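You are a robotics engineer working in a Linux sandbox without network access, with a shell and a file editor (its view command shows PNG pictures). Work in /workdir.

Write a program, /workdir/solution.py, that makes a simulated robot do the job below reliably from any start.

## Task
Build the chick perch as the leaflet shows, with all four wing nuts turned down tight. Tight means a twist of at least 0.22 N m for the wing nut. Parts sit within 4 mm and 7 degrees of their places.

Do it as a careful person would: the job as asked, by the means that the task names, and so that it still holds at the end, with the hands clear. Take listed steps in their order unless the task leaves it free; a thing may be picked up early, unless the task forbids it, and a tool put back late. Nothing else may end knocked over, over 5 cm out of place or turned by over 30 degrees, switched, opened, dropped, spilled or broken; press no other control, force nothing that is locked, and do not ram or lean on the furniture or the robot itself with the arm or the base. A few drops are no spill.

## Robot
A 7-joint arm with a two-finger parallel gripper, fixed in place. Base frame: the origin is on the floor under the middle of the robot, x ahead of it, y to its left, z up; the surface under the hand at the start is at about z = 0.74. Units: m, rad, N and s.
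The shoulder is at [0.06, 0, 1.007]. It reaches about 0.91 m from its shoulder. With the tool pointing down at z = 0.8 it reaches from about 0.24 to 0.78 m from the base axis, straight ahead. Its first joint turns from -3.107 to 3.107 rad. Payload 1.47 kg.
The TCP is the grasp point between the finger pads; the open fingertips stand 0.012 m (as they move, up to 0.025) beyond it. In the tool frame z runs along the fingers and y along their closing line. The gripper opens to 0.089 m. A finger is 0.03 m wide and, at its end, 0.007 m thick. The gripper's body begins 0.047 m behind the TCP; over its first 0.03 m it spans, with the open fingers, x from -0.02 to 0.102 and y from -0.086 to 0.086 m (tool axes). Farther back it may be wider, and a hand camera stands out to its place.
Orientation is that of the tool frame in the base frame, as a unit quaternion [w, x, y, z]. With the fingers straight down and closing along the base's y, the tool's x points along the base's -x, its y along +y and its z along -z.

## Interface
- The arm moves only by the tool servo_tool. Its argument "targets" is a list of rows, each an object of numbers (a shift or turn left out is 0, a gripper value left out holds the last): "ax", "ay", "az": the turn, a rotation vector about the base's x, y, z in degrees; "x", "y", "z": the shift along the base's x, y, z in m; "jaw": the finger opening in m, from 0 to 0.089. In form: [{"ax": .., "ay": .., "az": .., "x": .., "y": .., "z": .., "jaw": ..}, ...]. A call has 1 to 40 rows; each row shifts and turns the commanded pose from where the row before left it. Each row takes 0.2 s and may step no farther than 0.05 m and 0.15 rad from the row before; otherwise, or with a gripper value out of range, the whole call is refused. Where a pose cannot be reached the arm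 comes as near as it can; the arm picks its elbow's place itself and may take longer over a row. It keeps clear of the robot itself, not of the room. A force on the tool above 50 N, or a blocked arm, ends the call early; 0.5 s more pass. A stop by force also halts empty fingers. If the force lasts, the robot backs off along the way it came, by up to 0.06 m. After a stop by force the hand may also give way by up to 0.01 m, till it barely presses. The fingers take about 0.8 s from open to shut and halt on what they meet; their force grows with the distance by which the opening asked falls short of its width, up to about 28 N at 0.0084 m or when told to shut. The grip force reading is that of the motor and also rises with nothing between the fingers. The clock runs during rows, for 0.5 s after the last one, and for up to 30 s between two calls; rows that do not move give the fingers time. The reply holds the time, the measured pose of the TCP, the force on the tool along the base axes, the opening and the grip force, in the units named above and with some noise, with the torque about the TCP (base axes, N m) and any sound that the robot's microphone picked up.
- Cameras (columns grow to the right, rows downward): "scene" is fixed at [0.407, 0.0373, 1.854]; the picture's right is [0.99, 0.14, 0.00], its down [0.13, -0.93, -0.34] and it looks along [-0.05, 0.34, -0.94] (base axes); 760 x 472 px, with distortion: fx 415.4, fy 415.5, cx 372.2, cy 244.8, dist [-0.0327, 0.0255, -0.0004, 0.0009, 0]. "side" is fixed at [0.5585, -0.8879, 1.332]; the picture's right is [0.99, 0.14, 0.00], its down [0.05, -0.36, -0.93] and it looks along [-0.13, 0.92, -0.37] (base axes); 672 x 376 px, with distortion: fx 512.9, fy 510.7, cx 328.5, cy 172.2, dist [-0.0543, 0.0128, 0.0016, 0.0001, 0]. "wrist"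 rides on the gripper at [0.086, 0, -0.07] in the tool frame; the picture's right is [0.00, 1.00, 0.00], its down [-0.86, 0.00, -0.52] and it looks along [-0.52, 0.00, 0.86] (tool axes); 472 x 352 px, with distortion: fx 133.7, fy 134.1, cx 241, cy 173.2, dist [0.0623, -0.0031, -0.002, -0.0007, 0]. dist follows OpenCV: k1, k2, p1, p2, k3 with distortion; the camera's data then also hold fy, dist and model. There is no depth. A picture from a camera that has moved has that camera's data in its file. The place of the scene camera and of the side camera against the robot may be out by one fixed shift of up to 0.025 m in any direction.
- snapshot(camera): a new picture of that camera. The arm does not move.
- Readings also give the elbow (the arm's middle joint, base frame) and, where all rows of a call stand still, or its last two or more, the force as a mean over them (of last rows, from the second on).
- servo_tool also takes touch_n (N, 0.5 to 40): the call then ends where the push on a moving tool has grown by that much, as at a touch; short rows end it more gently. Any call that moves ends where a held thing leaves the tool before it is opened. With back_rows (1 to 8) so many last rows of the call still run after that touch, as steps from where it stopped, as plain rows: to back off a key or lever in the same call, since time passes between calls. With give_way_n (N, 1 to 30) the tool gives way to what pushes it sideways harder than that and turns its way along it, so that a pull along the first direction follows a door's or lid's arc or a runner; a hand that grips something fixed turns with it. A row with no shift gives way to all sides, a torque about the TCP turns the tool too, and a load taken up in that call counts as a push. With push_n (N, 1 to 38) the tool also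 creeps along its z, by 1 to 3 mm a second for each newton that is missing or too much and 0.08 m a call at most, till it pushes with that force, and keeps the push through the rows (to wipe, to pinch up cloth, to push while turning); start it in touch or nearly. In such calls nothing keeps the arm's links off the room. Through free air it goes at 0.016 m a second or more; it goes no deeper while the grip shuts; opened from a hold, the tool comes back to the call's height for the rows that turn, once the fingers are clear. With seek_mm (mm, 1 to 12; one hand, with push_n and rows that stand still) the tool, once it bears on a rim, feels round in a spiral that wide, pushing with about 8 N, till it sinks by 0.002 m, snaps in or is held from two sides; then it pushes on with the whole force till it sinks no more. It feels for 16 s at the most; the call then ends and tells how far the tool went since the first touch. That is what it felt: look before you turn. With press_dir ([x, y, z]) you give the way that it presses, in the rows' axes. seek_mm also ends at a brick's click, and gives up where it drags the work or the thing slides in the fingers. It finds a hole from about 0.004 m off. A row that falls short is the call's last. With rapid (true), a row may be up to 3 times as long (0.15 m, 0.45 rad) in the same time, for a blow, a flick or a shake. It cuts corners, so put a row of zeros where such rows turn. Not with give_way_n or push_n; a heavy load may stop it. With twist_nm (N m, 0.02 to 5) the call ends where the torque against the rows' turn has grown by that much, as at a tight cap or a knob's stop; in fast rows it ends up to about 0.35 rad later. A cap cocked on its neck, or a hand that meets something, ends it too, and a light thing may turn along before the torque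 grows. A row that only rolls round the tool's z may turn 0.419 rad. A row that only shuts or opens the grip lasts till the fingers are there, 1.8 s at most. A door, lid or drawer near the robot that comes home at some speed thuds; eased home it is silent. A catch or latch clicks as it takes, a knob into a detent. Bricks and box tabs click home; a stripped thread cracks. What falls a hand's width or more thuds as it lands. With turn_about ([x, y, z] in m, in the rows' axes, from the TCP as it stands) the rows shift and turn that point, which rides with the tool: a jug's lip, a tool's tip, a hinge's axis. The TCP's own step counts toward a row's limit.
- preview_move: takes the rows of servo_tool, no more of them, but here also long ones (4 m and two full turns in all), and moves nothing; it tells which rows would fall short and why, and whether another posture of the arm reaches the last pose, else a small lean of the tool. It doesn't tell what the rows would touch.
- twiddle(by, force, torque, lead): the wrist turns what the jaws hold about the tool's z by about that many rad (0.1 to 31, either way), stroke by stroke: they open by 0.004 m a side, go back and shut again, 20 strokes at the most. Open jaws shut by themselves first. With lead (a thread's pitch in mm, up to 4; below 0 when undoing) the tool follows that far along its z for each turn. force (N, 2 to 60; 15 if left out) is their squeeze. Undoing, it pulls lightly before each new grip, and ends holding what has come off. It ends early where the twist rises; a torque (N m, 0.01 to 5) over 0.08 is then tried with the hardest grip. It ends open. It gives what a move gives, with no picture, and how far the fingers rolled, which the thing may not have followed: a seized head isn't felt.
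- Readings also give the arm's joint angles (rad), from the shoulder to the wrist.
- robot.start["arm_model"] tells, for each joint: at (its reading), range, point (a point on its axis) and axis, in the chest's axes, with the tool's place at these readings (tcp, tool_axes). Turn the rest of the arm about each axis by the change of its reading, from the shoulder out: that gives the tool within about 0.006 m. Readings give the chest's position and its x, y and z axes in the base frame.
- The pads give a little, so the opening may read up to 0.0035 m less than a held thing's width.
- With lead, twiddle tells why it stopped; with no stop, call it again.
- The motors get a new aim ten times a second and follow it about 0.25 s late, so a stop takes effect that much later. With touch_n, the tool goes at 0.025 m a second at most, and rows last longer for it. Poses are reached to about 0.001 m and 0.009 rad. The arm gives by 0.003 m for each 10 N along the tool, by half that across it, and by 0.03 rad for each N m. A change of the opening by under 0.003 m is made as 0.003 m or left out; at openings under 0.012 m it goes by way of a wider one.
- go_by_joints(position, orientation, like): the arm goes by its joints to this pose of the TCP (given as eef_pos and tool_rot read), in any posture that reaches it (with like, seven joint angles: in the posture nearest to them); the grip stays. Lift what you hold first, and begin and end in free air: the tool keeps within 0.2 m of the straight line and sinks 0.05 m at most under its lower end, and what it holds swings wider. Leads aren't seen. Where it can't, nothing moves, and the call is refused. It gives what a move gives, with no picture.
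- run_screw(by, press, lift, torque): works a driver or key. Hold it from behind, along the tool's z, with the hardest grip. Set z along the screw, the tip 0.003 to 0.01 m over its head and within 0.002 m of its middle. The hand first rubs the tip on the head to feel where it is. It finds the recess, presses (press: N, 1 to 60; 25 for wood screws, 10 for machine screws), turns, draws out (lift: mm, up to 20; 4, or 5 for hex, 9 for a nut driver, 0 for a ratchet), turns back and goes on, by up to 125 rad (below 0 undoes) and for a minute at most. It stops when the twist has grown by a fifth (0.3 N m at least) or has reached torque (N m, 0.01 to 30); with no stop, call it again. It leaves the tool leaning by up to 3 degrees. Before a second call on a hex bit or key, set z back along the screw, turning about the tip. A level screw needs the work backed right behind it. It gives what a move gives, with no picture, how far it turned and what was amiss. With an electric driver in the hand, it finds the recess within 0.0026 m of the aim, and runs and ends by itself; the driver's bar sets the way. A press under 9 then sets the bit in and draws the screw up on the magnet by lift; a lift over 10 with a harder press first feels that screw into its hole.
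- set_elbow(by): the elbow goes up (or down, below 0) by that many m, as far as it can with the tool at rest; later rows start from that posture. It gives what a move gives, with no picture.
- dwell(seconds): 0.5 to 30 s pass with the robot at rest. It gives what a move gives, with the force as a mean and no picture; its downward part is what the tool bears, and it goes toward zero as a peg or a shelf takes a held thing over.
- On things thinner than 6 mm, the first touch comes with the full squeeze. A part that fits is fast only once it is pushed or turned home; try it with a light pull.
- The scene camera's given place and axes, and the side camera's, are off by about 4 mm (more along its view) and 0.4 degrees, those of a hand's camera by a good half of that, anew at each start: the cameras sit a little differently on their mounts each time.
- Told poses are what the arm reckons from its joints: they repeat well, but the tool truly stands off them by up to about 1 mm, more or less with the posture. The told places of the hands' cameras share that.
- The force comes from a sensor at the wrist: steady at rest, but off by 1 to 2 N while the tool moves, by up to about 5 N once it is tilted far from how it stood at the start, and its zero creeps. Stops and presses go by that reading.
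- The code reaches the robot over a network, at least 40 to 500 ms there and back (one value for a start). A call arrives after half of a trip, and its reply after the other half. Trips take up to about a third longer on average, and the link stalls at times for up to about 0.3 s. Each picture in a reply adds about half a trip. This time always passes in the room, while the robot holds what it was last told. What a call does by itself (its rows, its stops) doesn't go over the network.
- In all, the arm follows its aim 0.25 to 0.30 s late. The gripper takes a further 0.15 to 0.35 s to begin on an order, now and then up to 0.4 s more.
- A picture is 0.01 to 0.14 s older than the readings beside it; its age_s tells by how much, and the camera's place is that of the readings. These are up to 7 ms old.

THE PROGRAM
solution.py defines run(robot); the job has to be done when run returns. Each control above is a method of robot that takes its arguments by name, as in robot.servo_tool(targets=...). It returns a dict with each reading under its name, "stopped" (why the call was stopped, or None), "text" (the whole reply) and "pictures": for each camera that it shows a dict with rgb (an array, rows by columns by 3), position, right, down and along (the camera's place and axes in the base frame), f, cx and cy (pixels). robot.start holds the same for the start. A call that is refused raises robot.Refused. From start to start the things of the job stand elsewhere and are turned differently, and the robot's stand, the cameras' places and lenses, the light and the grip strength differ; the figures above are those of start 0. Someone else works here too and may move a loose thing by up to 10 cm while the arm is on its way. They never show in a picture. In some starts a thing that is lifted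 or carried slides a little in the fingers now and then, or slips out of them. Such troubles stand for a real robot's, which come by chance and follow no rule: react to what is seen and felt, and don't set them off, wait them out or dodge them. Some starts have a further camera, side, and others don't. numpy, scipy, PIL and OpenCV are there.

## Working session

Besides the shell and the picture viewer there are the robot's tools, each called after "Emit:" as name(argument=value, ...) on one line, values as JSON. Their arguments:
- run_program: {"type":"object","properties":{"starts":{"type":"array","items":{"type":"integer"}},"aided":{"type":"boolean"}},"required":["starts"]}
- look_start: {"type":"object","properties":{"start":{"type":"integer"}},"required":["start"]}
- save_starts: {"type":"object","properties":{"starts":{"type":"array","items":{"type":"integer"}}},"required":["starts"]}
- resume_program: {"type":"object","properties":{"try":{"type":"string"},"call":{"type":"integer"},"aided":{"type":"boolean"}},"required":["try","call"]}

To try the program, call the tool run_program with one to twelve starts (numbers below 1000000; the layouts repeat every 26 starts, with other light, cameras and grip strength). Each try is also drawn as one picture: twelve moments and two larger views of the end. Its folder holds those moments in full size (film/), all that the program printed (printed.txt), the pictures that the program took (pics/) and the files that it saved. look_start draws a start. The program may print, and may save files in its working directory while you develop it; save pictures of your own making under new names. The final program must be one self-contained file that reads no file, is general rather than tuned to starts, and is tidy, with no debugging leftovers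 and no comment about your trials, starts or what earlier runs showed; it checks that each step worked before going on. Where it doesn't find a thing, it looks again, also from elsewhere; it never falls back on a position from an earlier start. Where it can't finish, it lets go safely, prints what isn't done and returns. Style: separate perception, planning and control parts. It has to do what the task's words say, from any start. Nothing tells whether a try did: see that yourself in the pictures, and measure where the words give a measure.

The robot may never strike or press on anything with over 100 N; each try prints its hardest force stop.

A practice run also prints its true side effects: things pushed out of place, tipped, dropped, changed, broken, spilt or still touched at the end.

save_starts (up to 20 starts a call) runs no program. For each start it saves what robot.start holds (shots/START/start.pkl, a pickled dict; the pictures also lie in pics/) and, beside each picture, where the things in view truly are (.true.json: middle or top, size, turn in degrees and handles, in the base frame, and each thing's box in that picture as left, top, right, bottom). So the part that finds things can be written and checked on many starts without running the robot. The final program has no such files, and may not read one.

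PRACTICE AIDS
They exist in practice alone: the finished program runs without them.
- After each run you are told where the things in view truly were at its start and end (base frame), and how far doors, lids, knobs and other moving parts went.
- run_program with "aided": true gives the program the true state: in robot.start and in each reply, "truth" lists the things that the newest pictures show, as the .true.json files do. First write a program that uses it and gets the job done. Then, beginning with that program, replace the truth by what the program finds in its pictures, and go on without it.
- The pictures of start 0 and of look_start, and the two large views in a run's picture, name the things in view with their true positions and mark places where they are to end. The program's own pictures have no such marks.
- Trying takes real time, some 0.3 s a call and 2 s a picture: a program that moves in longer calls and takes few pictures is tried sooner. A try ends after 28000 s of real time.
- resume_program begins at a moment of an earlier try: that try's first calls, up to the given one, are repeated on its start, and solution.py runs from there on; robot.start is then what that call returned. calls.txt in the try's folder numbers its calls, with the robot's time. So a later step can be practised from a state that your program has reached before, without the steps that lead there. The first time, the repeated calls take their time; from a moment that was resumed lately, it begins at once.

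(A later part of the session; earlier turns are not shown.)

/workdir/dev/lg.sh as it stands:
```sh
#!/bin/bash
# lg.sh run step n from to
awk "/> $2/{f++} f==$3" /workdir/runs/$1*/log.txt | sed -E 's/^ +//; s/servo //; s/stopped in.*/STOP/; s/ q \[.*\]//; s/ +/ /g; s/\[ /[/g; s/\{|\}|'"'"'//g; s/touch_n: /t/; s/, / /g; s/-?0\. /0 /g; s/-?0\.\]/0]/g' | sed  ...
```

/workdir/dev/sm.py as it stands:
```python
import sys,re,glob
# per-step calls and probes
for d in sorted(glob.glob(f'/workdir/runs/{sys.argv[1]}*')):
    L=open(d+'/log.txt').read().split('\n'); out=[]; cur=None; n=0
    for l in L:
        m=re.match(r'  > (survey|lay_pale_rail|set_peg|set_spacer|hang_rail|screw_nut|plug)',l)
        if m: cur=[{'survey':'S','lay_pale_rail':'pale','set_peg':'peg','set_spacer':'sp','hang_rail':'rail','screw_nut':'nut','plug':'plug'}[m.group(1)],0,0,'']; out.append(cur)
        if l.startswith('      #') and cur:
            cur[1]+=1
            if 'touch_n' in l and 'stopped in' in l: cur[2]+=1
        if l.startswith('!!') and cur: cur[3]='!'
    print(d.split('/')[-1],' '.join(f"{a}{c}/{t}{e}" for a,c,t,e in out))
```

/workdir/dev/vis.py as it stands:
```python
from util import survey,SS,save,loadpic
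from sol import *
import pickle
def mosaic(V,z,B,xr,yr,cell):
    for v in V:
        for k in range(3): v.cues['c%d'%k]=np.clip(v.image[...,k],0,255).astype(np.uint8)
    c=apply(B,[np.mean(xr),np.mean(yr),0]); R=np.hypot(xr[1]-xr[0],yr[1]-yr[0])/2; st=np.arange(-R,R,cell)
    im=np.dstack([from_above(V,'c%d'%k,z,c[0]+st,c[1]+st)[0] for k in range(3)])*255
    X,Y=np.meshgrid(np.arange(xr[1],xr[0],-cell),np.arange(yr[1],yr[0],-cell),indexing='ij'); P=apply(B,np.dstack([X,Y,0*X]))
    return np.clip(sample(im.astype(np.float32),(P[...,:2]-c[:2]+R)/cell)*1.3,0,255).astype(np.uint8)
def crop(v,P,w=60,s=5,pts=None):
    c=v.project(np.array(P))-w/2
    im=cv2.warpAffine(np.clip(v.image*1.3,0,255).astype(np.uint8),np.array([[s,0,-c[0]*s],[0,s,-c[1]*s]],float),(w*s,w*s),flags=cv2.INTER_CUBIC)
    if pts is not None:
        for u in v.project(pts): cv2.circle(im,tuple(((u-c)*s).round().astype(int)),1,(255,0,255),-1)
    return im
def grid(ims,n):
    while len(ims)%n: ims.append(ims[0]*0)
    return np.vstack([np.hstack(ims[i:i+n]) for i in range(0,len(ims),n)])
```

```bash
cd /workdir/runs; f(){ sed -n "$2,$3p" $1/log.txt | sed -E 's/^ +//; s/servo //; s/ q \[[^]]*\]//; s/ +/ /g; s/\[ /[/g' | cut -c1-210; }; echo 133; f 024_start133 292 308; echo 143; f 024_start143 304 317; echo 138;  f 024_start138 570 620; ls 024_start133; cat 024_start133/printed.txt | tail -20
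```

```text
133
#162 24 [-50.4 -344.8 -51.9 -26.7] -> [356.3 97.9 831.6] F [0.75, -0.23, -0.35] T [0.01, 0.11, 0.0] g 0.0889 
view 53 #163
fit spacer 1 score 0.89 moved [-0.1 -0.1 -0. ] [-0. 0. 0.] err[-0.1 -0.2 0.5] yaw0.0 tilt0
spot spacer [0.85]
grasp cost 0.0 open 51 lean 0
#164 1 [0. 0. 0. 0.] [0.051] -> [356.3 98. 831.8] F [0.46, -0.31, -0.25] T [-0.01, 0.09, -0.01] g 0.0508 
#165 8 [68.8 22.7 -16. -3.3] -> [425.4 121. 815.9] F [0.41, -0.5, -0.5] T [0.07, 0.02, -0.01] g 0.0508 
view 54 #166
fit spacer 2 score 0.82 moved [-0.1 0. 0.1] [0. -0. -0.] err[-0.1 -0.2 0.5] yaw0.0 tilt0
fit spacer 1 score 0.74 moved [-0.2 -0. -0.1] [0. -0. 0.] err[-0.3 -0.2 0.5] yaw0.0 tilt0
#167 11 [0. 0. -30.1 0. ] {'touch_n': 4} -> [424.9 121. 786. ] F [0.3, -0.6, -0.3] T [0.08, 0.05, -0.02] g 0.0508 
#168 1 [0. 0. 0. 0.] [0.0] -> [424.8 120.9 785.8] F [0.23, -0.62, -0.05] T [0.07, 0.02, -0.01] g 0.0349 
#169 5 [0. 0. 25. 0.] {'touch_n': 8} -> [425.3 121.2 810.8] F [0.3, -0.5, -1.3] T [0.07, 0.04, -0.01] g 0.0349 
#170 30 [-208.1 450.6 163.6 59.9] -> [424.6 260.8 975.5] F [0.5, -0.5, -0.4] T [0.07, 0.06, 0.0] g 0.0 stopped in row 15: the held thing left the tool; the command heard: thud
!! SETBACK the spacer slipped out of the fingers
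> set_spacer t=401
> present spacer base t=401
143
grasp cost 0.0 open 51 lean 0
#183 1 [0. 0. 0. 0.] [0.051] -> [373.3 -317.5 831.1] F [0.36, 0.05, 0.22] T [-0.02, 0.05, 0.0] g 0.0508 
#184 8 [50.5 -51.6 -15.6 0.4] -> [423. -368.8 815.5] F [0.73, 0.03, 0.24] T [-0.01, 0.07, 0.01] g 0.0508 
#185 set_e 0 [0. 0. 0. 0.] {'by': 0.1} -> [423.3 -369.3 815.7] F [0.8, 0.2, 0.0] T [-0.03, 0.1, 0.0] g 0.0508 
view 52 #186
fit spacer 2 score 0.79 moved [-0.1 -0. -0.3] [0. -0. 0.] err[-1.1 -0.2 0. ] yaw0.0 tilt0
fit spacer 1 score 0.79 moved [-0.1 -0. -0.1] [0. -0. 0.] err[-1.1 -0.2 -0.1] yaw0.0 tilt0
#187 2 [0.3 -0. 0. -0. ] -> [423.5 -369.2 815.8] F [0.6, 0.1, 0.1] T [-0.03, 0.1, 0.01] g 0.0508 
#188 11 [0. 0. -30.4 0. ] {'touch_n': 4} -> [424.4 -369.2 784.8] F [0.6, 0.0, 0.4] T [-0.01, 0.08, 0.0] g 0.0508 
#189 1 [0. 0. 0. 0.] [0.0] -> [424.5 -369.3 785. ] F [0.53, 0.07, 0.45] T [0.0, 0.08, 0.01] g 0.0339 
#190 5 [0. 0. 25. 0.] {'touch_n': 8} -> [423.8 -369.1 809.9] F [0.4, 0.1, 0.3] T [-0.02, 0.06, 0.01] g 0.0339 
#191 24 [127.7 305.7 163.3 29.9] -> [423.8 -368.4 972. ] F [0.4, 0.1, 0.4] T [-0.01, 0.06, 0.01] g 0.0 stopped in row 7: the held thing left the tool; the commande heard: thud
!! SETBACK the spacer slipped out of the fingers
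> set_spacer t=352
138
#315 7 [0. 0. -12.9 0. ] {'touch_n': 5} -> [402. 446.3 899.9] F [-1.1, -2.0, 3.3] T [0.23, 0.09, 0.06] g 0.0339 
> let_go t=696
#316 1 [0. 0. 0. 0.] [0.0449] -> [402. 446.2 899.9] F [-0.49, -0.65, 0.31] T [0.12, -0.06, 0.01] g 0.0451 
#317 5 [0. 0. 22.5 0. ] {'touch_n': 5} -> [402.4 446.1 920.6] F [-0.5, -0.6, 0.3] T [0.12, -0.05, 0.01] g 0.0451 
> confirm stained rail t=700
view 89 #318
fit stained rail 1 score 0.74 moved [-0.5 -0.5 -1.4] [0. 0. 0.1] err[1.4 -0.9 -0.9] yaw-0.0 tilt0
> screw_nut t=700
grasp cost 0.1 open 32 lean 0
grasp cost 0.1 open 32 lean 0
grasp cost 0.0 open 32 lean 0
grasp cost 0.0 open 32 lean 0
> take wing nut t=700
> look_again wing nut t=700
#319 1 [0. 0. 0. 0.] [0.089] -> [402.4 446.1 920.4] F [-0.52, -0.64, 0.28] T [0.13, -0.06, 0.01] g 0.0883 
#320 26 [247.4 -411.8 -111.5 -131.2] -> [649.3 34.2 809. ] F [-0.3, -0.78, -0.22] T [0.15, -0.06, 0.02] g 0.0883 
view 90 #321
fit wing nut 1 score 0.81 moved [0.4 0.3 0. ] [-0. -0. 0.] err[0.2 0.2 0.5] yaw-0.6 tilt0
spot wing nut [0.6]
grasp cost 0.0 open 32 lean 0
#322 1 [0. 0. 0. 0.] [0.032] -> [649.3 34.2 809.2] F [-0.47, -0.83, -0.01] T [0.16, -0.05, 0.03] g 0.0323 
#323 12 [72. 4. -15.8 -7.9] -> [721.3 38.3 793.1] F [-0.32, -0.46, 0.06] T [0.11, -0.06, 0.02] g 0.0323 
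view 91 #324
fit wing nut 2 score 0.78 moved [0. -0. 0.1] [-0. -0. 0.3] err[0.2 0.2 0.6] yaw-0.3 tilt0
fit wing nut 1 score 0.71 moved [0.1 -0. 0. ] [0. 0. 0.] err[0.1 0.2 0.6] yaw-0.3 tilt0
#325 2 [-0. 0. 0. 0.3] -> [721.3 38.3 793.3] F [-0.5, -0.5, 0.2] T [0.11, -0.06, 0.02] g 0.0323 
#326 9 [0. 0. -25.5 0. ] {'touch_n': 4} -> [721.6 38.5 768.1] F [-0.5, -0.6, 0.4] T [0.11, -0.06, 0.02] g 0.0323 
#327 1 [0. 0. 0. 0.] [0.0] -> [721.6 38.6 768. ] F [-0.53, -0.54, 0.32] T [0.11, -0.08, 0.02] g 0.016 
#328 5 [0. 0. 25. 0.] {'touch_n': 8} -> [721.2 38.6 793. ] F [-0.5, -0.6, 0.2] T [0.13, -0.06, 0.02] g 0.0 stopped in row 5: the held thing left the tool; the commande 
!! SETBACK the wing nut slipped out of the fingers
> screw_nut t=722
grasp cost 0.1 open 32 lean 0
grasp cost 0.1 open 32 lean 0
grasp cost 0.0 open 32 lean 0
grasp cost 0.0 open 32 lean 0
> take wing nut t=722
> look_again wing nut t=722
#329 3 [-0. -0. 40. -0.] -> [721.3 38.6 833.1] F [-0.65, -0.5, 0.69] T [0.1, -0.06, 0.01] g 0.0 
#330 1 [0. 0. 0. 0.] [0.089] -> [721.2 38.6 832.8] F [-0.49, -0.44, 0.14] T [0.12, -0.06, 0.02] g 0.0888 
#331 25 [-189.7 444.7 16.4 -45.7] -> [531.2 482.7 849.4] F [-0.56, -0.32, 0.12] T [0.09, -0.08, 0.05] g 0.0888 
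view 92 #332
fit wing nut 1 score 0.78 moved [-0.3 0.1 0. ] [0. -0. -4.3] err[0.4 0.7 0.5] yaw-0.6 tilt0
spot wing nut [0.51]
grasp cost 0.0 open 32 lean 0
#333 1 [0. 0. 0. 0.] [0.032] -> [531.3 482.7 849.6] F [-0.69, -0.35, 0.33] T [0.1, -0.09, 0.04] g 0.0317 
#334 25 [45.9 -56.2 -55.9 111.3] -> [577.3 427.2 793.7] F [-0.49, -0.28, 0.02] T [0.08, -0.09, 0.02] g 0.0317 
view 93 #335
fit wing nut 2 score 0.74 moved [-0.4 -0.2 0.1] [0. -0. 0.6] err[0.4 0.2 0.6] yaw0.0 tilt0
fit wing nut 1 score 0.73 moved [-0.1 -0.1 0.1] [0. -0. 0.] err[0.5 0.1 0.7] yaw0.0 tilt0
#336 2 [-0. -0.5 0. 0.6] -> [577. 426.2 793.7] F [-0.6, -0.4, 0.4] T [0.1, -0.07, 0.01] g 0.0317 
#337 9 [0. 0. -25.4 0. ] {'touch_n': 4} -> [577.2 426.6 768.2] F [-0.6, -0.4, 0.2] T [0.1, -0.07, 0.03] g 0.0317 
calls.txt
film
film.png
log.txt
pics
printed.txt
solution.py
views.pkl
#170 present the spacer slipped out of the fingers
#266 look_again the spacer is not to be seen
#268 look_again the spacer is not to be seen
#270 look_again the spacer is not to be seen
#272 look_again the spacer is not to be seen
#274 look_again the spacer is not to be seen
#276 look_again the spacer is not to be seen
Stopped: the spacer is not to be seen. Not done: put the second rear left spacer on its bolt; put the front stained rail on its bolts; put the rear stained rail on its bolts; turn the front right wing nut down tight; turn the front left wing nut down tight; turn the rear right wing nut down tight; turn the rear left wing nut down tight; put the cup in the front rail; put the mirror in the rear rail.
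cpu 39 s, views 81, calls 277
```

```bash
cd /workdir/runs; f(){ sed -n "$2,$3p" $1/log.txt | sed -E 's/^ +//; s/servo //; s/ q \[[^]]*\]//; s/ +/ /g; s/\[ /[/g' | cut -c1-210; }; echo 150; f 024_start150 178 215; echo 134; f 024_start134 822 848; python3 ../dev/sm.py 024
```

```text
150
> take peg t=220
> look_again peg t=220
#108 1 [0. 0. 0. 0.] [0.089] -> [380. 129.2 823.9] F [0.36, -0.17, -0.27] T [0.02, 0.05, -0.01] g 0.0888 
#109 30 [-167. -292.9 11.1 -78.9] -> [212.3 -163.6 835.1] F [0.13, -0.25, -0.21] T [0.02, 0.05, 0.01] g 0.0888 
#110 set_e 0 [0. 0. 0. 0.] {'by': 0.1} -> [212.3 -163.5 834.9] F [0.4, -0.1, -0.1] T [0.0, 0.03, 0.01] g 0.0888 
view 42 #111
fit peg 1 score 0.85 moved [1.2 -1.3 0.1] [0. 0. -0.] err[-0.8 -1.8 0.6] yaw0.0 tilt0
spot peg [0.85]
grasp cost 0.0 open 35 lean 0
#112 1 [0. 0. 0. 0.] [0.035] -> [212.5 -163.6 835.1] F [0.29, -0.15, -0.09] T [0.0, 0.03, 0.01] g 0.0353 
#113 14 [70.3 12.9 -7.2 -41. ] -> [283. -150.7 827.7] F [0.3, -0.04, -0.16] T [0.02, 0.04, 0.0] g 0.0353 
view 43 #114
fit peg 2 score 0.77 moved [-0.3 -0.2 0.2] [0. -0. -0.] err[-1.1 -2. 0.8] yaw0.0 tilt0
fit peg 1 score 0.71 moved [-0.2 0.1 0.1] [0. -0. -0.] err[-1.3 -1.9 0.9] yaw0.0 tilt0
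#115 2 [-0.3 -0.2 0. -0. ] -> [283. -150.8 827.7] F [0.2, 0.2, -0.2] T [-0.03, 0.02, 0.0] g 0.0353 
#116 9 [0. 0. -26.1 0. ] {'touch_n': 4} -> [283.3 -151.2 809.4] F [0.3, 0.0, 0.7] T [0.02, 0.04, 0.0] g 0.0353 stopped in row 8: the force on the tool changed by as much a 
#117 3 [0. 0. -7.3 0. ] {'touch_n': 4} -> [283.1 -151.4 809.5] F [0.1, -0.1, 0.0] T [0.02, 0.01, 0.0] g 0.0353 stopped in row 3: the force on the tool changed by as much a 
#118 3 [0. 0. 26.3 0. ] -> [282.3 -151. 836.5] F [0.3, -0.2, -0.2] T [0.03, 0.04, 0.0] g 0.0353 
!! SETBACK the hand met something on its way to the peg
> set_peg t=243
> present peg pale rail t=243
grasp cost 0.0 open 35 lean 0
grasp cost 0.0 open 34 lean 0
> take peg t=243
> look_again peg t=243
#119 1 [0. 0. 0. 0.] [0.089] -> [282.4 -151.1 836.4] F [0.26, -0.24, -0.17] T [0.03, 0.04, -0.01] g 0.0888 
#120 19 [16. 101.8 -1. 125.2] -> [298.9 -49.4 834.9] F [0.12, -0.1, -0.07] T [0.0, 0.02, 0.01] g 0.0888 
view 44 #121
fit peg 1 score 0.83 moved [0.4 -1. 0. ] [0. 0. -0.] err[0.2 -0.9 0.5] yaw0.0 tilt0
spot peg [0.83]
grasp cost 0.0 open 34 lean 0
#122 1 [0. 0. 0. 0.] [0.034] -> [298.9 -49.4 834.9] F [0.18, -0.15, -0.15] T [0.0, 0.02, 0.01] g 0.034 
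#123 23 [-6.7 71.2 -7.2 -95.1] -> [292.5 21.4 827.8] F [0.23, -0.12, -0.07] T [-0.02, -0.02, -0.01] g 0.0344 
#124 set_e 0 [0. 0. 0. 0.] {'by': 0.1} -> [292.3 21.6 828. ] F [0.3, 0.0, -0.2] T [0.01, 0.04, 0.0] g 0.0344 
view 45 #125
fit peg 2 score 0.51 moved [-0.2 0. 0.1] [0. 0. -0.] err[-0. -0.9 0.7] yaw0.0 tilt0
fit peg 1 score 0.48 moved [-0.3 0.2 0.2] [-0. -0. -0.] err[-0.3 -0.7 0.9] yaw0.0 tilt0
#126 2 [-0.2 0.1 0. -0. ] -> [292.3 21.5 828. ] F [0.5, -0.4, -0.3] T [0.05, 0.06, 0.0] g 0.0344 
134
view 106 #484
fit wing nut 1 score 0.32 moved [0. 0.1 -0.1] [-0. 0. -0.] notruth
fit base 1 score 0.98 moved [0.2 0. 0. ] [-0. 0. 0.] 
#485 7 [-49.4 6.3 -28.1 0. ] -> [600.8 225.2 928.4] F [-0.45, -0.41, -0.52] T [0.07, -0.1, 0.01] g 0.0145 
view 107 #486
fit wing nut 1 score 0.46 moved [0. 0.1 0.2] [-0. 0. -0.] notruth
fit base 2 score 0.97 moved [-0.3 0. -0.2] [-0. 0. 0.] 
> start_nut t=1137
#487 2 [-0.3 -0.1 0. 0. ] -> [600.8 225.3 928.6] F [-0.6, -0.4, 0.0] T [0.06, -0.13, 0.01] g 0.0145 
#488 3 [0. 0. 0. 0.] -> [600.8 225.3 928.6] F [-0.52, -0.42, 0.03] T [0.07, -0.1, 0.01] g 0.0145 
#489 7 [0. 0. -12.9 0. ] {'touch_n': 3} -> [600.8 225.1 924.1] F [-0.3, -0.6, 0.5] T [0.08, -0.07, 0.0] g 0.0145 stopped in row 5: the force on the tool changed by as much a 
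#490 11 [0. 0. 0. -230.] {'push_n': 4} -> [600.9 224.7 924.2] F [-3.1, -2.7, 5.5] T [0.05, 0.07, 0.04] g 0.0135 
#491 3 [0. 0. 3. 0.] {'touch_n': 6} -> [601. 224.8 924.3] F [-0.7, -2.9, 1.2] T [0.07, -0.01, 0.01] g 0.0135 
#492 3 [0. 0. 0. 0.] -> [600.9 224.8 924.3] F [-0.7, -3.07, 1.08] T [0.03, 0.01, 0.02] g 0.0135 
#493 4 [0. 0. 4. 0.] {'touch_n': 2.5} -> [600.9 224.8 924.3] F [0.0, -2.0, -0.1] T [0.05, -0.01, 0.02] g 0.0135 stopped in row 3: the force on the tool changed by as much a 
#494 3 [0. 0. 0. 0.] -> [600.9 224.8 924.3] F [-0.55, -2.66, 0.31] T [0.04, 0.02, 0.03] g 0.0135 
#495 11 [0. 0. 0. 230.] -> [599.2 225.8 927.3] F [-6.1, -3.4, 5.5] T [-0.03, -0.02, -0.02] g 0.004 
#496 2 [-0.5 -0. 0. 0. ] -> [599. 225.9 927.3] F [-4.3, -3.0, 5.0] T [0.0, 0.06, -0.01] g 0.004 
#497 2 [0. -0.1 0. -0.3] -> [599. 225.9 927.3] F [-4.5, -3.2, 5.1] T [0.04, 0.03, 0.0] g 0.004 
#498 2 [0. -0.1 0. -0.3] -> [599. 225.8 927.3] F [-3.4, -1.6, 4.5] T [0.04, 0.0, 0.01] g 0.004 
#499 3 [0. 0. 0. 0.] -> [599.1 225.8 927.3] F [-3.4, -1.68, 4.45] T [0.03, 0.0, 0.01] g 0.004 
#500 6 [0. 0. -11.2 0. ] {'touch_n': 3} -> [599.1 225.9 927.3] F [-2.9, -1.8, 0.8] T [0.04, -0.07, 0.0] g 0.004 stopped in row 3: the force on the tool changed by as much a 
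#501 11 [0. 0. 0. -230.] {'push_n': 4} -> [600.9 224.4 926.3] F [-0.9, -1.4, 3.2] T [0.03, -0.07, 0.04] g 0.004 
#502 3 [0. 0. 3. 0.] {'touch_n': 6} -> [600.8 224.4 926.3] F [2.1, -1.1, 0.5] T [0.0, -0.17, -0.03] g 0.004 
#503 3 [0. 0. 0. 0.] -> [600.8 224.4 926.3] F [2.0, -1.27, 0.5] T [0.02, -0.16, -0.03] g 0.004 
!! SETBACK the wing nut slipped out of the fingers
> screw_nut t=1165
024_start132 S45/0 pale15/1 peg18/1 peg17/0 sp14/0 sp14/1 sp12/1 sp12/1 sp13/1 sp13/1 rail4/0! rail180/53! rail18/1 rail18/1 nut32/1 nut43/3 nut43/3 nut45/3 plug14/1 plug16/0
024_start133 S41/0 pale14/1 peg20/1 peg18/0 sp14/1 sp8/0! sp16/2 sp13/1 sp29/6 sp15/1 sp2/0! sp1/0! sp1/0! sp1/0! sp1/0! sp2/0!
024_start134 S41/0 pale13/1 peg18/1 peg44/11 sp18/1 sp16/1 sp16/2 sp16/3 sp15/1 sp13/1 rail17/1 rail36/5 nut29/1 nut29/1 nut30/1 nut44/4! nut4/0! nut1/0! nut1/0! nut1/0! nut2/0!
024_start135 S47/0 pale0/0! pale0/0! pale0/0! pale0/0! pale0/0! pale1/0!
024_start137 S43/0 pale0/0! pale0/0! pale0/0! pale0/0! pale0/0! pale1/0!
024_start138 S46/0 pale11/1 peg18/1 peg21/1 sp14/0 sp14/0 sp12/1 sp12/1 sp31/7 sp14/1 rail17/1 rail18/0 nut8/1! nut32/1 nut32/1 nut31/1 nut45/3 plug14/1 plug20/3
024_start143 S45/0 pale15/1 peg20/1 peg47/11 sp11/0! sp17/0 sp15/0 sp14/1 sp14/1 sp12/1 sp2/0! sp1/0! sp1/0! sp1/0! sp1/0! sp2/0!
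024_start150 S52/0 pale13/1 peg9/2! peg20/1 peg19/1 sp21/1 sp13/0 sp13/2 sp12/1 sp13/1 sp12/1 rail17/1 rail18/0 nut31/1 nut32/1 nut30/1 nut45/2 plug12/1 plug25/4
```

```bash
cd /workdir/dev; ./lg.sh 024_start143 set_peg 2 14 75
```

```text
view 47 #132
fit peg 2 score 0.58 moved [0 0.1 0.1] [0 0 0] err[1.2 -0.9 -2.4] yaw0.0 tilt3
fit peg 1 score 0.73 moved [0 0 0] [0 0 0] err[1.1 -0.9 -2.4] yaw0.0 tilt3
#133 9 [0 0 -25.4 0 ] t4 -> [652.7 -189. 805.2] F [0.2 -0.1 0.2] T [-0.01 0.02 0.01] g 0.0339 
#134 1 [0 0 0 0] [0.0] -> [652.9 -188.9 805.5] F [0.25 0.08 0.34] T [-0.01 0.01 0.01] g 0.0188 
#135 5 [0 0 25. 0] t8 -> [652.6 -188.8 830.9] F [0.6 0.3 0.2] T [-0.05 0.05 0.01] g 0.0183 
#136 31 [-259.4 341.1 58.2 29.8] -> [393.1 151.4 889.6] F [0.43 0.15 -0.04] T [-0.03 0.01 0.0] g 0.0183 
view 48 #137
fit peg 1 score 0.77 moved [0 0.1 -1.8] [0 0 0] err[0.5 -0.3 0.5] yaw0.0 tilt1
fit base 1 score 0.95 moved [0.1 -0.2 0.2] [0 0 0] 
fit pale rail 1 score 0.90 moved [-0.1 -0.2 -0.2] [0 0 0] err[-0.6 -1. -0.1] yaw-0.2 tilt0
#138 7 [41.5 23.8 -30 0 ] -> [434.2 175.4 859.3] F [0.54 0.25 -0.11] T [-0.04 -0.01 0.0] g 0.0183 
view 49 #139
fit peg 1 score 0.81 moved [0 0.1 0.2] [0 0 0] err[0.6 -0.4 1. ] yaw0.0 tilt1
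fit base 2 score 0.80 moved [0.1 0 0.1] [0 0 -0.1] 
fit pale rail 2 score 0.90 moved [0 -0.1 0.1] [0 0 0.1] err[-0.6 -1. 0.1] yaw-0.2 tilt0
> work_in t=266
#140 11 [0 0 -20.6 0 ] t5 -> [434.9 175.8 853.4] F [0.4 0.5 1.0] T [-0.04 0.02 -0.01] g 0.0183 STOP
#141 15 [0 0 -14.4 0 ] t7 -> [435.1 175.8 853.3] F [0.3 0.3 1.1] T [-0.02 0.01 0.0] g 0.0183 STOP
#142 6 [-1.2 0.1 3. 0 ] -> [433.6 176.1 856.2] F [0.38 0.11 0.21] T [-0.02 0.05 -0.01] g 0.0183 
#143 9 [0 0 -17.3 0 ] t5 -> [433.4 175.7 853.3] F [0.1 -0.1 1.0] T [0.01 0.02 0.0] g 0.0183 STOP
#144 6 [1. 1. 3. 0] -> [434.1 176.2 856.3] F [0.36 0.23 0.29] T [-0.03 0.02 0.0] g 0.0183 
#145 9 [0 0 -17.3 0 ] t5 -> [434.5 176.3 853.4] F [0.1 0.4 0.9] T [-0.04 0.04 0.01] g 0.0183 STOP
#146 6 [1. -0.9 3. 0 ] -> [435. 175.5 856.3] F [0.21 0.18 0.27] T [-0.04 0.01 0.01] g 0.0183 
#147 9 [0 0 -17.4 0 ] t5 -> [435.7 175.9 853.1] F [0.1 0.3 0.7] T [-0.05 0.02 0.01] g 0.0183 STOP
#148 6 [-1. -1. 3. 0] -> [433.9 174.8 855.9] F [0.15 0.16 0.28] T [-0.03 0.01 0.01] g 0.0183 
#149 9 [0 0 -17.1 0 ] t5 -> [434.2 174.9 852.7] F [0.2 0.2 0.5] T [-0.06 0.04 0.01] g 0.0183 STOP
#150 6 [-1. 0 3. 0] -> [433.6 174.5 855.8] F [0.06 0.11 0.32] T [0.0 -0.02 0.0] g 0.0183 
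#151 9 [0 0 -16.8 0 ] t5 -> [434.5 174.8 851.9] F [0.3 0.4 0.6] T [-0.01 0.03 0.0] g 0.0183 STOP
#152 6 [-0.6 2.1 3. 0 ] -> [432.7 177.2 855.4] F [0.18 0.12 0.13] T [-0.03 0.01 0.01] g 0.0183 
#153 2 [0 0 -0.5 0 ] -> [432.7 177.1 855.4] F [0.2 0.1 0.1] T [-0.02 0.03 0.01] g 0.0183 
#154 2 [0 0 -0.5 0 ] -> [432.4 176.9 854.1] F [0.2 0.1 0.2] T [-0.02 0.02 0.0] g 0.0183 
#155 2 [0.4 0 0 0 ] -> [432.5 177. 854.1] F [0.3 0.0 0.1] T [0.0 0.03 0.0] g 0.0183 
#156 2 [0.3 0 0 0 ] -> [434.1 176.9 854.1] F [0.2 0.1 0.4] T [-0.01 0.02 0.0] g 0.0183 
#157 8 [0 0 -15.9 0 ] t5 -> [434.9 177. 851.6] F [0.5 0.4 0.7] T [-0.03 0.03 0.01] g 0.0183 STOP
#158 6 [1.1 0 3. 0 ] -> [434.4 176.8 854.3] F [0.35 0.16 0.25] T [-0.01 0.01 0.01] g 0.0183 
#159 2 [0.4 0 0 0 ] -> [434.4 176.8 854.4] F [0.3 0.3 0.3] T [-0.04 0.02 0.01] g 0.0183 
#160 2 [0.4 0 0 0 ] -> [436. 176.6 854.3] F [0.3 0.2 0.3] T [-0.03 0.03 -0.01] g 0.0183 
#161 8 [0 0 -15.6 0 ] t5 -> [436. 176.6 851.2] F [0.3 0.2 0.6] T [-0.04 0.04 0.01] g 0.0183 STOP
#162 6 [0 -2.1 3. 0 ] -> [435.1 174.8 854.4] F [0.37 0.19 0.17] T [-0.04 0.07 0.0] g 0.0183 
#163 2 [0 0 -0.2 0 ] -> [435.1 174.9 854.4] F [0.4 0.1 0.1] T [-0.03 0.05 0.0] g 0.0183 
#164 2 [0 0 -0.2 0 ] -> [435.1 174.9 854.4] F [0.4 0.2 0.2] T [-0.02 0.05 0.0] g 0.0183 
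#165 2 [0.1 0 -0.2 0 ] -> [434.9 174.7 853.4] F [0.5 0.2 0.1] T [-0.03 0.05 0.0] g 0.0183 
#166 8 [0 0 -15.2 0 ] t5 -> [436.3 175.3 850 ] F [0.3 0.1 0.3] T [-0.02 0.05 -0.01] g 0.0183 STOP
#167 6 [-3.4 1.1 3. 0 ] -> [432.1 176.3 853.1] F [0.46 0.28 0.29] T [-0.03 0.06 0.01] g 0.0183 
#168 8 [0 0 -14.1 0 ] t5 -> [432.2 175.6 838.6] F [0.1 0.0 0.6] T [0.02 0.04 -0.02] g 0.0183 
> work_in t=311
#169 2 [2.2 0.9 0 0 ] -> [433.8 176.8 838.5] F [-0.6 0.1 0.7] T [-0.09 0.09 0.01] g 0.0183 
#170 2 [0.3 0 0 0 ] -> [433.9 176.9 838.5] F [-0.6 0.2 0.9] T [-0.05 0.08 0.01] g 0.0183 
#171 2 [0.2 0 0 0 ] -> [434.9 176.6 838.6] F [-0.3 0.4 0.5] T [-0.03 0.06 0.0] g 0.0183 
#172 9 [0 0 -17. 0] t5 -> [434.4 176.9 822.6] F [0.2 0.8 2.5] T [-0.04 0.09 -0.02] g 0.0183 
> let_go t=316
#173 1 [0 0 0 0] [0.0293] -> [434.4 177. 821.6] F [0.49 0.35 1.03] T [-0.03 0.05 0.01] g 0.0293 
#174 7 [0 0 32.4 0 ] t5 -> [435.1 176.8 853.8] F [0.4 0.2 0.4] T [-0.03 0.03 0.0] g 0.0293 
#175 3 [-4.8 -2.9 -3.4 -0.2] [0.0] -> [429.2 173.5 850.7] F [0.1 0.3 0.2] T [-0.05 0.02 0.0] g 0.0 
#176 14 [0 0 -26. 0] t14 -> [430.5 174.5 831.1] F [0.9 0.2 1.2] T [-0.03 0.04 0.02] g 0.0 STOP
#177 3 [0 0 20 0] [0.04] -> [429.8 174.2 851. ] F [0.4 0.4 0.4] T [-0.08 0.06 0.01] g 0.04 
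> confirm peg t=327
view 50 #178
fit peg 1 score 0.43 moved [0.8 -0.1 -2.2] [0 0 0] err[13.6 5.3 -17.2] yaw0.0 tilt77
> set_spacer t=327
> present spacer base t=327
```

```bash
cd /workdir/dev; cat t6.py; ./lg.sh 024_start143 set_peg 1 14 45; python3 t6.py peg 024_start143 024_start134 024_start150 024_start132
```

```text
from vw import *
ims=[]
for run in sys.argv[2:]:
    R=recs(run)
    for i,r in enumerate(R):
        if r['held'] and r['held'][0]==sys.argv[1]:
            S=SH[sys.argv[1]]; v=view(r); p=r['tool']@r['held'][1]; c=apply(p,[0,0,S.height/2]); v.image=255*(v.image/255)**.6/1.3
            im=crop(v,c,70,3,None); t=[t for t in r['truth'] if t['name'].endswith(sys.argv[1])]; t=min(t,key=lambda t:norm(t['centre']-c)) if t else dict(tilt='?')
            e=edges(S,p,v)
            for u in v.project(e[::2]): cv2.circle(im,tuple(((u-v.project(c)+35)*3).round().astype(int)),0,(255,0,255),-1)
            cv2.putText(im,'%s/%d t%s'%(run[-3:],i,t['tilt']),(2,14),0,.5,(255,255,255)); ims.append(im)
save('a',grid(ims[:28],7))
#106 12 [43.2 56.9 -6.9 -37.7] -> [693.2 86.3 827.6] F [0.36 0.03 0.33] T [-0.03 0.02 0.0] g 0.0351 
view 42 #107
fit peg 2 score 0.61 moved [0 0.3 0 ] [0 0 0] err[-0.4 -1.1 0.5] yaw0.0 tilt0
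fit peg 1 score 0.70 moved [0 0.3 -0.1] [0 0 0] err[-0.4 -0.8 0.4] yaw0.0 tilt0
#108 2 [0 0.3 0 0 ] -> [693.2 86.2 827.7] F [0.2 0.0 0.1] T [-0.01 0.01 -0.01] g 0.0351 
#109 9 [0 0 -26.4 0 ] t4 -> [693.2 86.6 801.2] F [0.2 0.0 0.4] T [-0.02 0.03 0.0] g 0.0351 
#110 1 [0 0 0 0] [0.0] -> [693.2 86.7 802.6] F [0.18 0.04 0.43] T [-0.02 0.03 -0.01] g 0.0188 
#111 5 [0 0 25. 0] t8 -> [693.8 87. 827. ] F [0.2 0.2 0.3] T [-0.03 0.02 0.0] g 0.0188 
#112 17 [-312.8 -148.9 59.3 -30.3] -> [380.7 -61.8 886. ] F [-0.29 -0.15 0.38] T [-0.02 0.04 0.0] g 0.0188 
view 43 #113
fit peg 1 score 0.52 moved [0 0 0.6] [0 0 0] err[-1.2 0.1 -0.7] yaw0.0 tilt1
fit base 1 score 0.85 moved [-0.2 -0.1 0.1] [0 0 0] 
fit pale rail 1 score 0.75 moved [1.4 -0.2 -0.2] [0 0 0] err[-0.4 -0.9 0.2] yaw-0.2 tilt0
#114 7 [47.9 -14.7 -27.4 0.1] -> [428.4 -76.8 858.9] F [0.53 0.09 0.09] T [-0.03 0.03 0.0] g 0.0188 
view 44 #115
fit peg 1 score 0.75 moved [0 0 -0.6] [0 0 0] err[-1.1 0 -0.2] yaw0.0 tilt1
fit base 2 score 0.78 moved [0 -0.1 -0.1] [0 0 0] 
fit pale rail 2 score 0.83 moved [-0.1 -0.1 -0.3] [0 0 0] err[-0.6 -0.8 -0.2] yaw-0.2 tilt0
> work_in t=218
#116 2 [-0.4 0.3 0 0 ] -> [428.4 -76.8 859. ] F [0.0 0.2 0.4] T [-0.03 0.01 0.0] g 0.0188 
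#117 11 [0 0 -21.9 0 ] t5 -> [428.3 -76.4 836.8] F [0.2 0.1 0.2] T [-0.02 0.03 0.01] g 0.0188 
> work_in t=222
#118 2 [0.8 0.9 0 0 ] -> [429. -75.8 836.8] F [0.2 0.1 0.3] T [-0.04 0.02 0.0] g 0.0188 
#119 2 [-0.2 0.2 0 0 ] -> [429. -75.9 836.8] F [0.1 0.0 0.2] T [-0.02 0.01 0.01] g 0.0188 
#120 9 [0 0 -17. 0] t5 -> [428.9 -75.4 820 ] F [0.1 0.2 0.3] T [-0.03 0.01 0.0] g 0.0188 
> let_go t=227
#121 1 [0 0 0 0] [0.0298] -> [428.9 -75.4 820 ] F [0.1 0.2 0.28] T [-0.04 0.0 0.0] g 0.0296 
#122 6 [0 0 29.3 0 ] t5 -> [428.8 -75.5 849.5] F [0.0 0.0 0.2] T [0.0 0.0 0.0] g 0.0296 
#123 2 [0.6 -0.3 1.5 -0.3] [0.0] -> [428.8 -75.6 850.4] F [0.1 0.1 0.3] T [-0.03 0.01 0.0] g 0.0 
#124 14 [0 0 -26. 0] t14 -> [429.3 -75.8 831.4] F [-0.7 0.2 1.6] T [-0.02 0.02 0.02] g 0.0 STOP
#125 3 [0 0 20 0] [0.04] -> [429.4 -75.9 850.9] F [0.2 0.0 0.0] T [0.0 0.02 -0.01] g 0.04 
> confirm peg t=237
```

View /workdir/v/a.png

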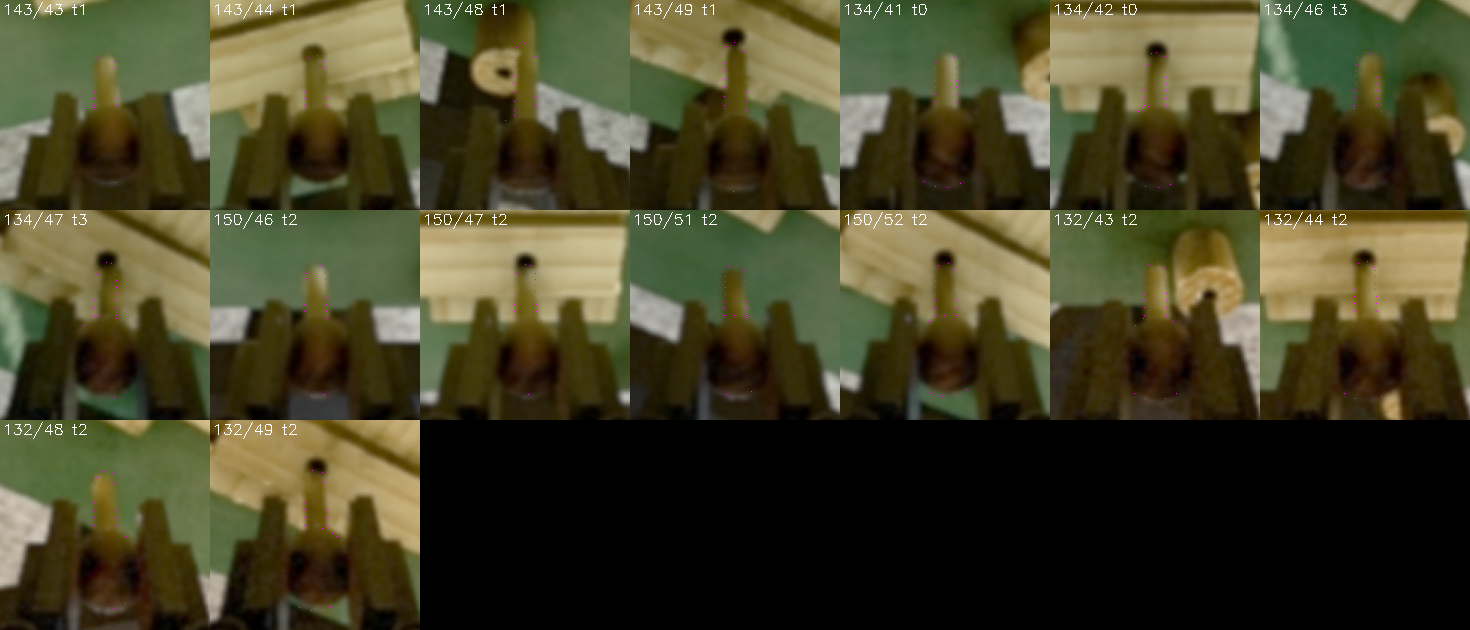

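```bash
cd /workdir/dev; python3 vw.py 024_start150 42 43
```

```text
(no output)
```

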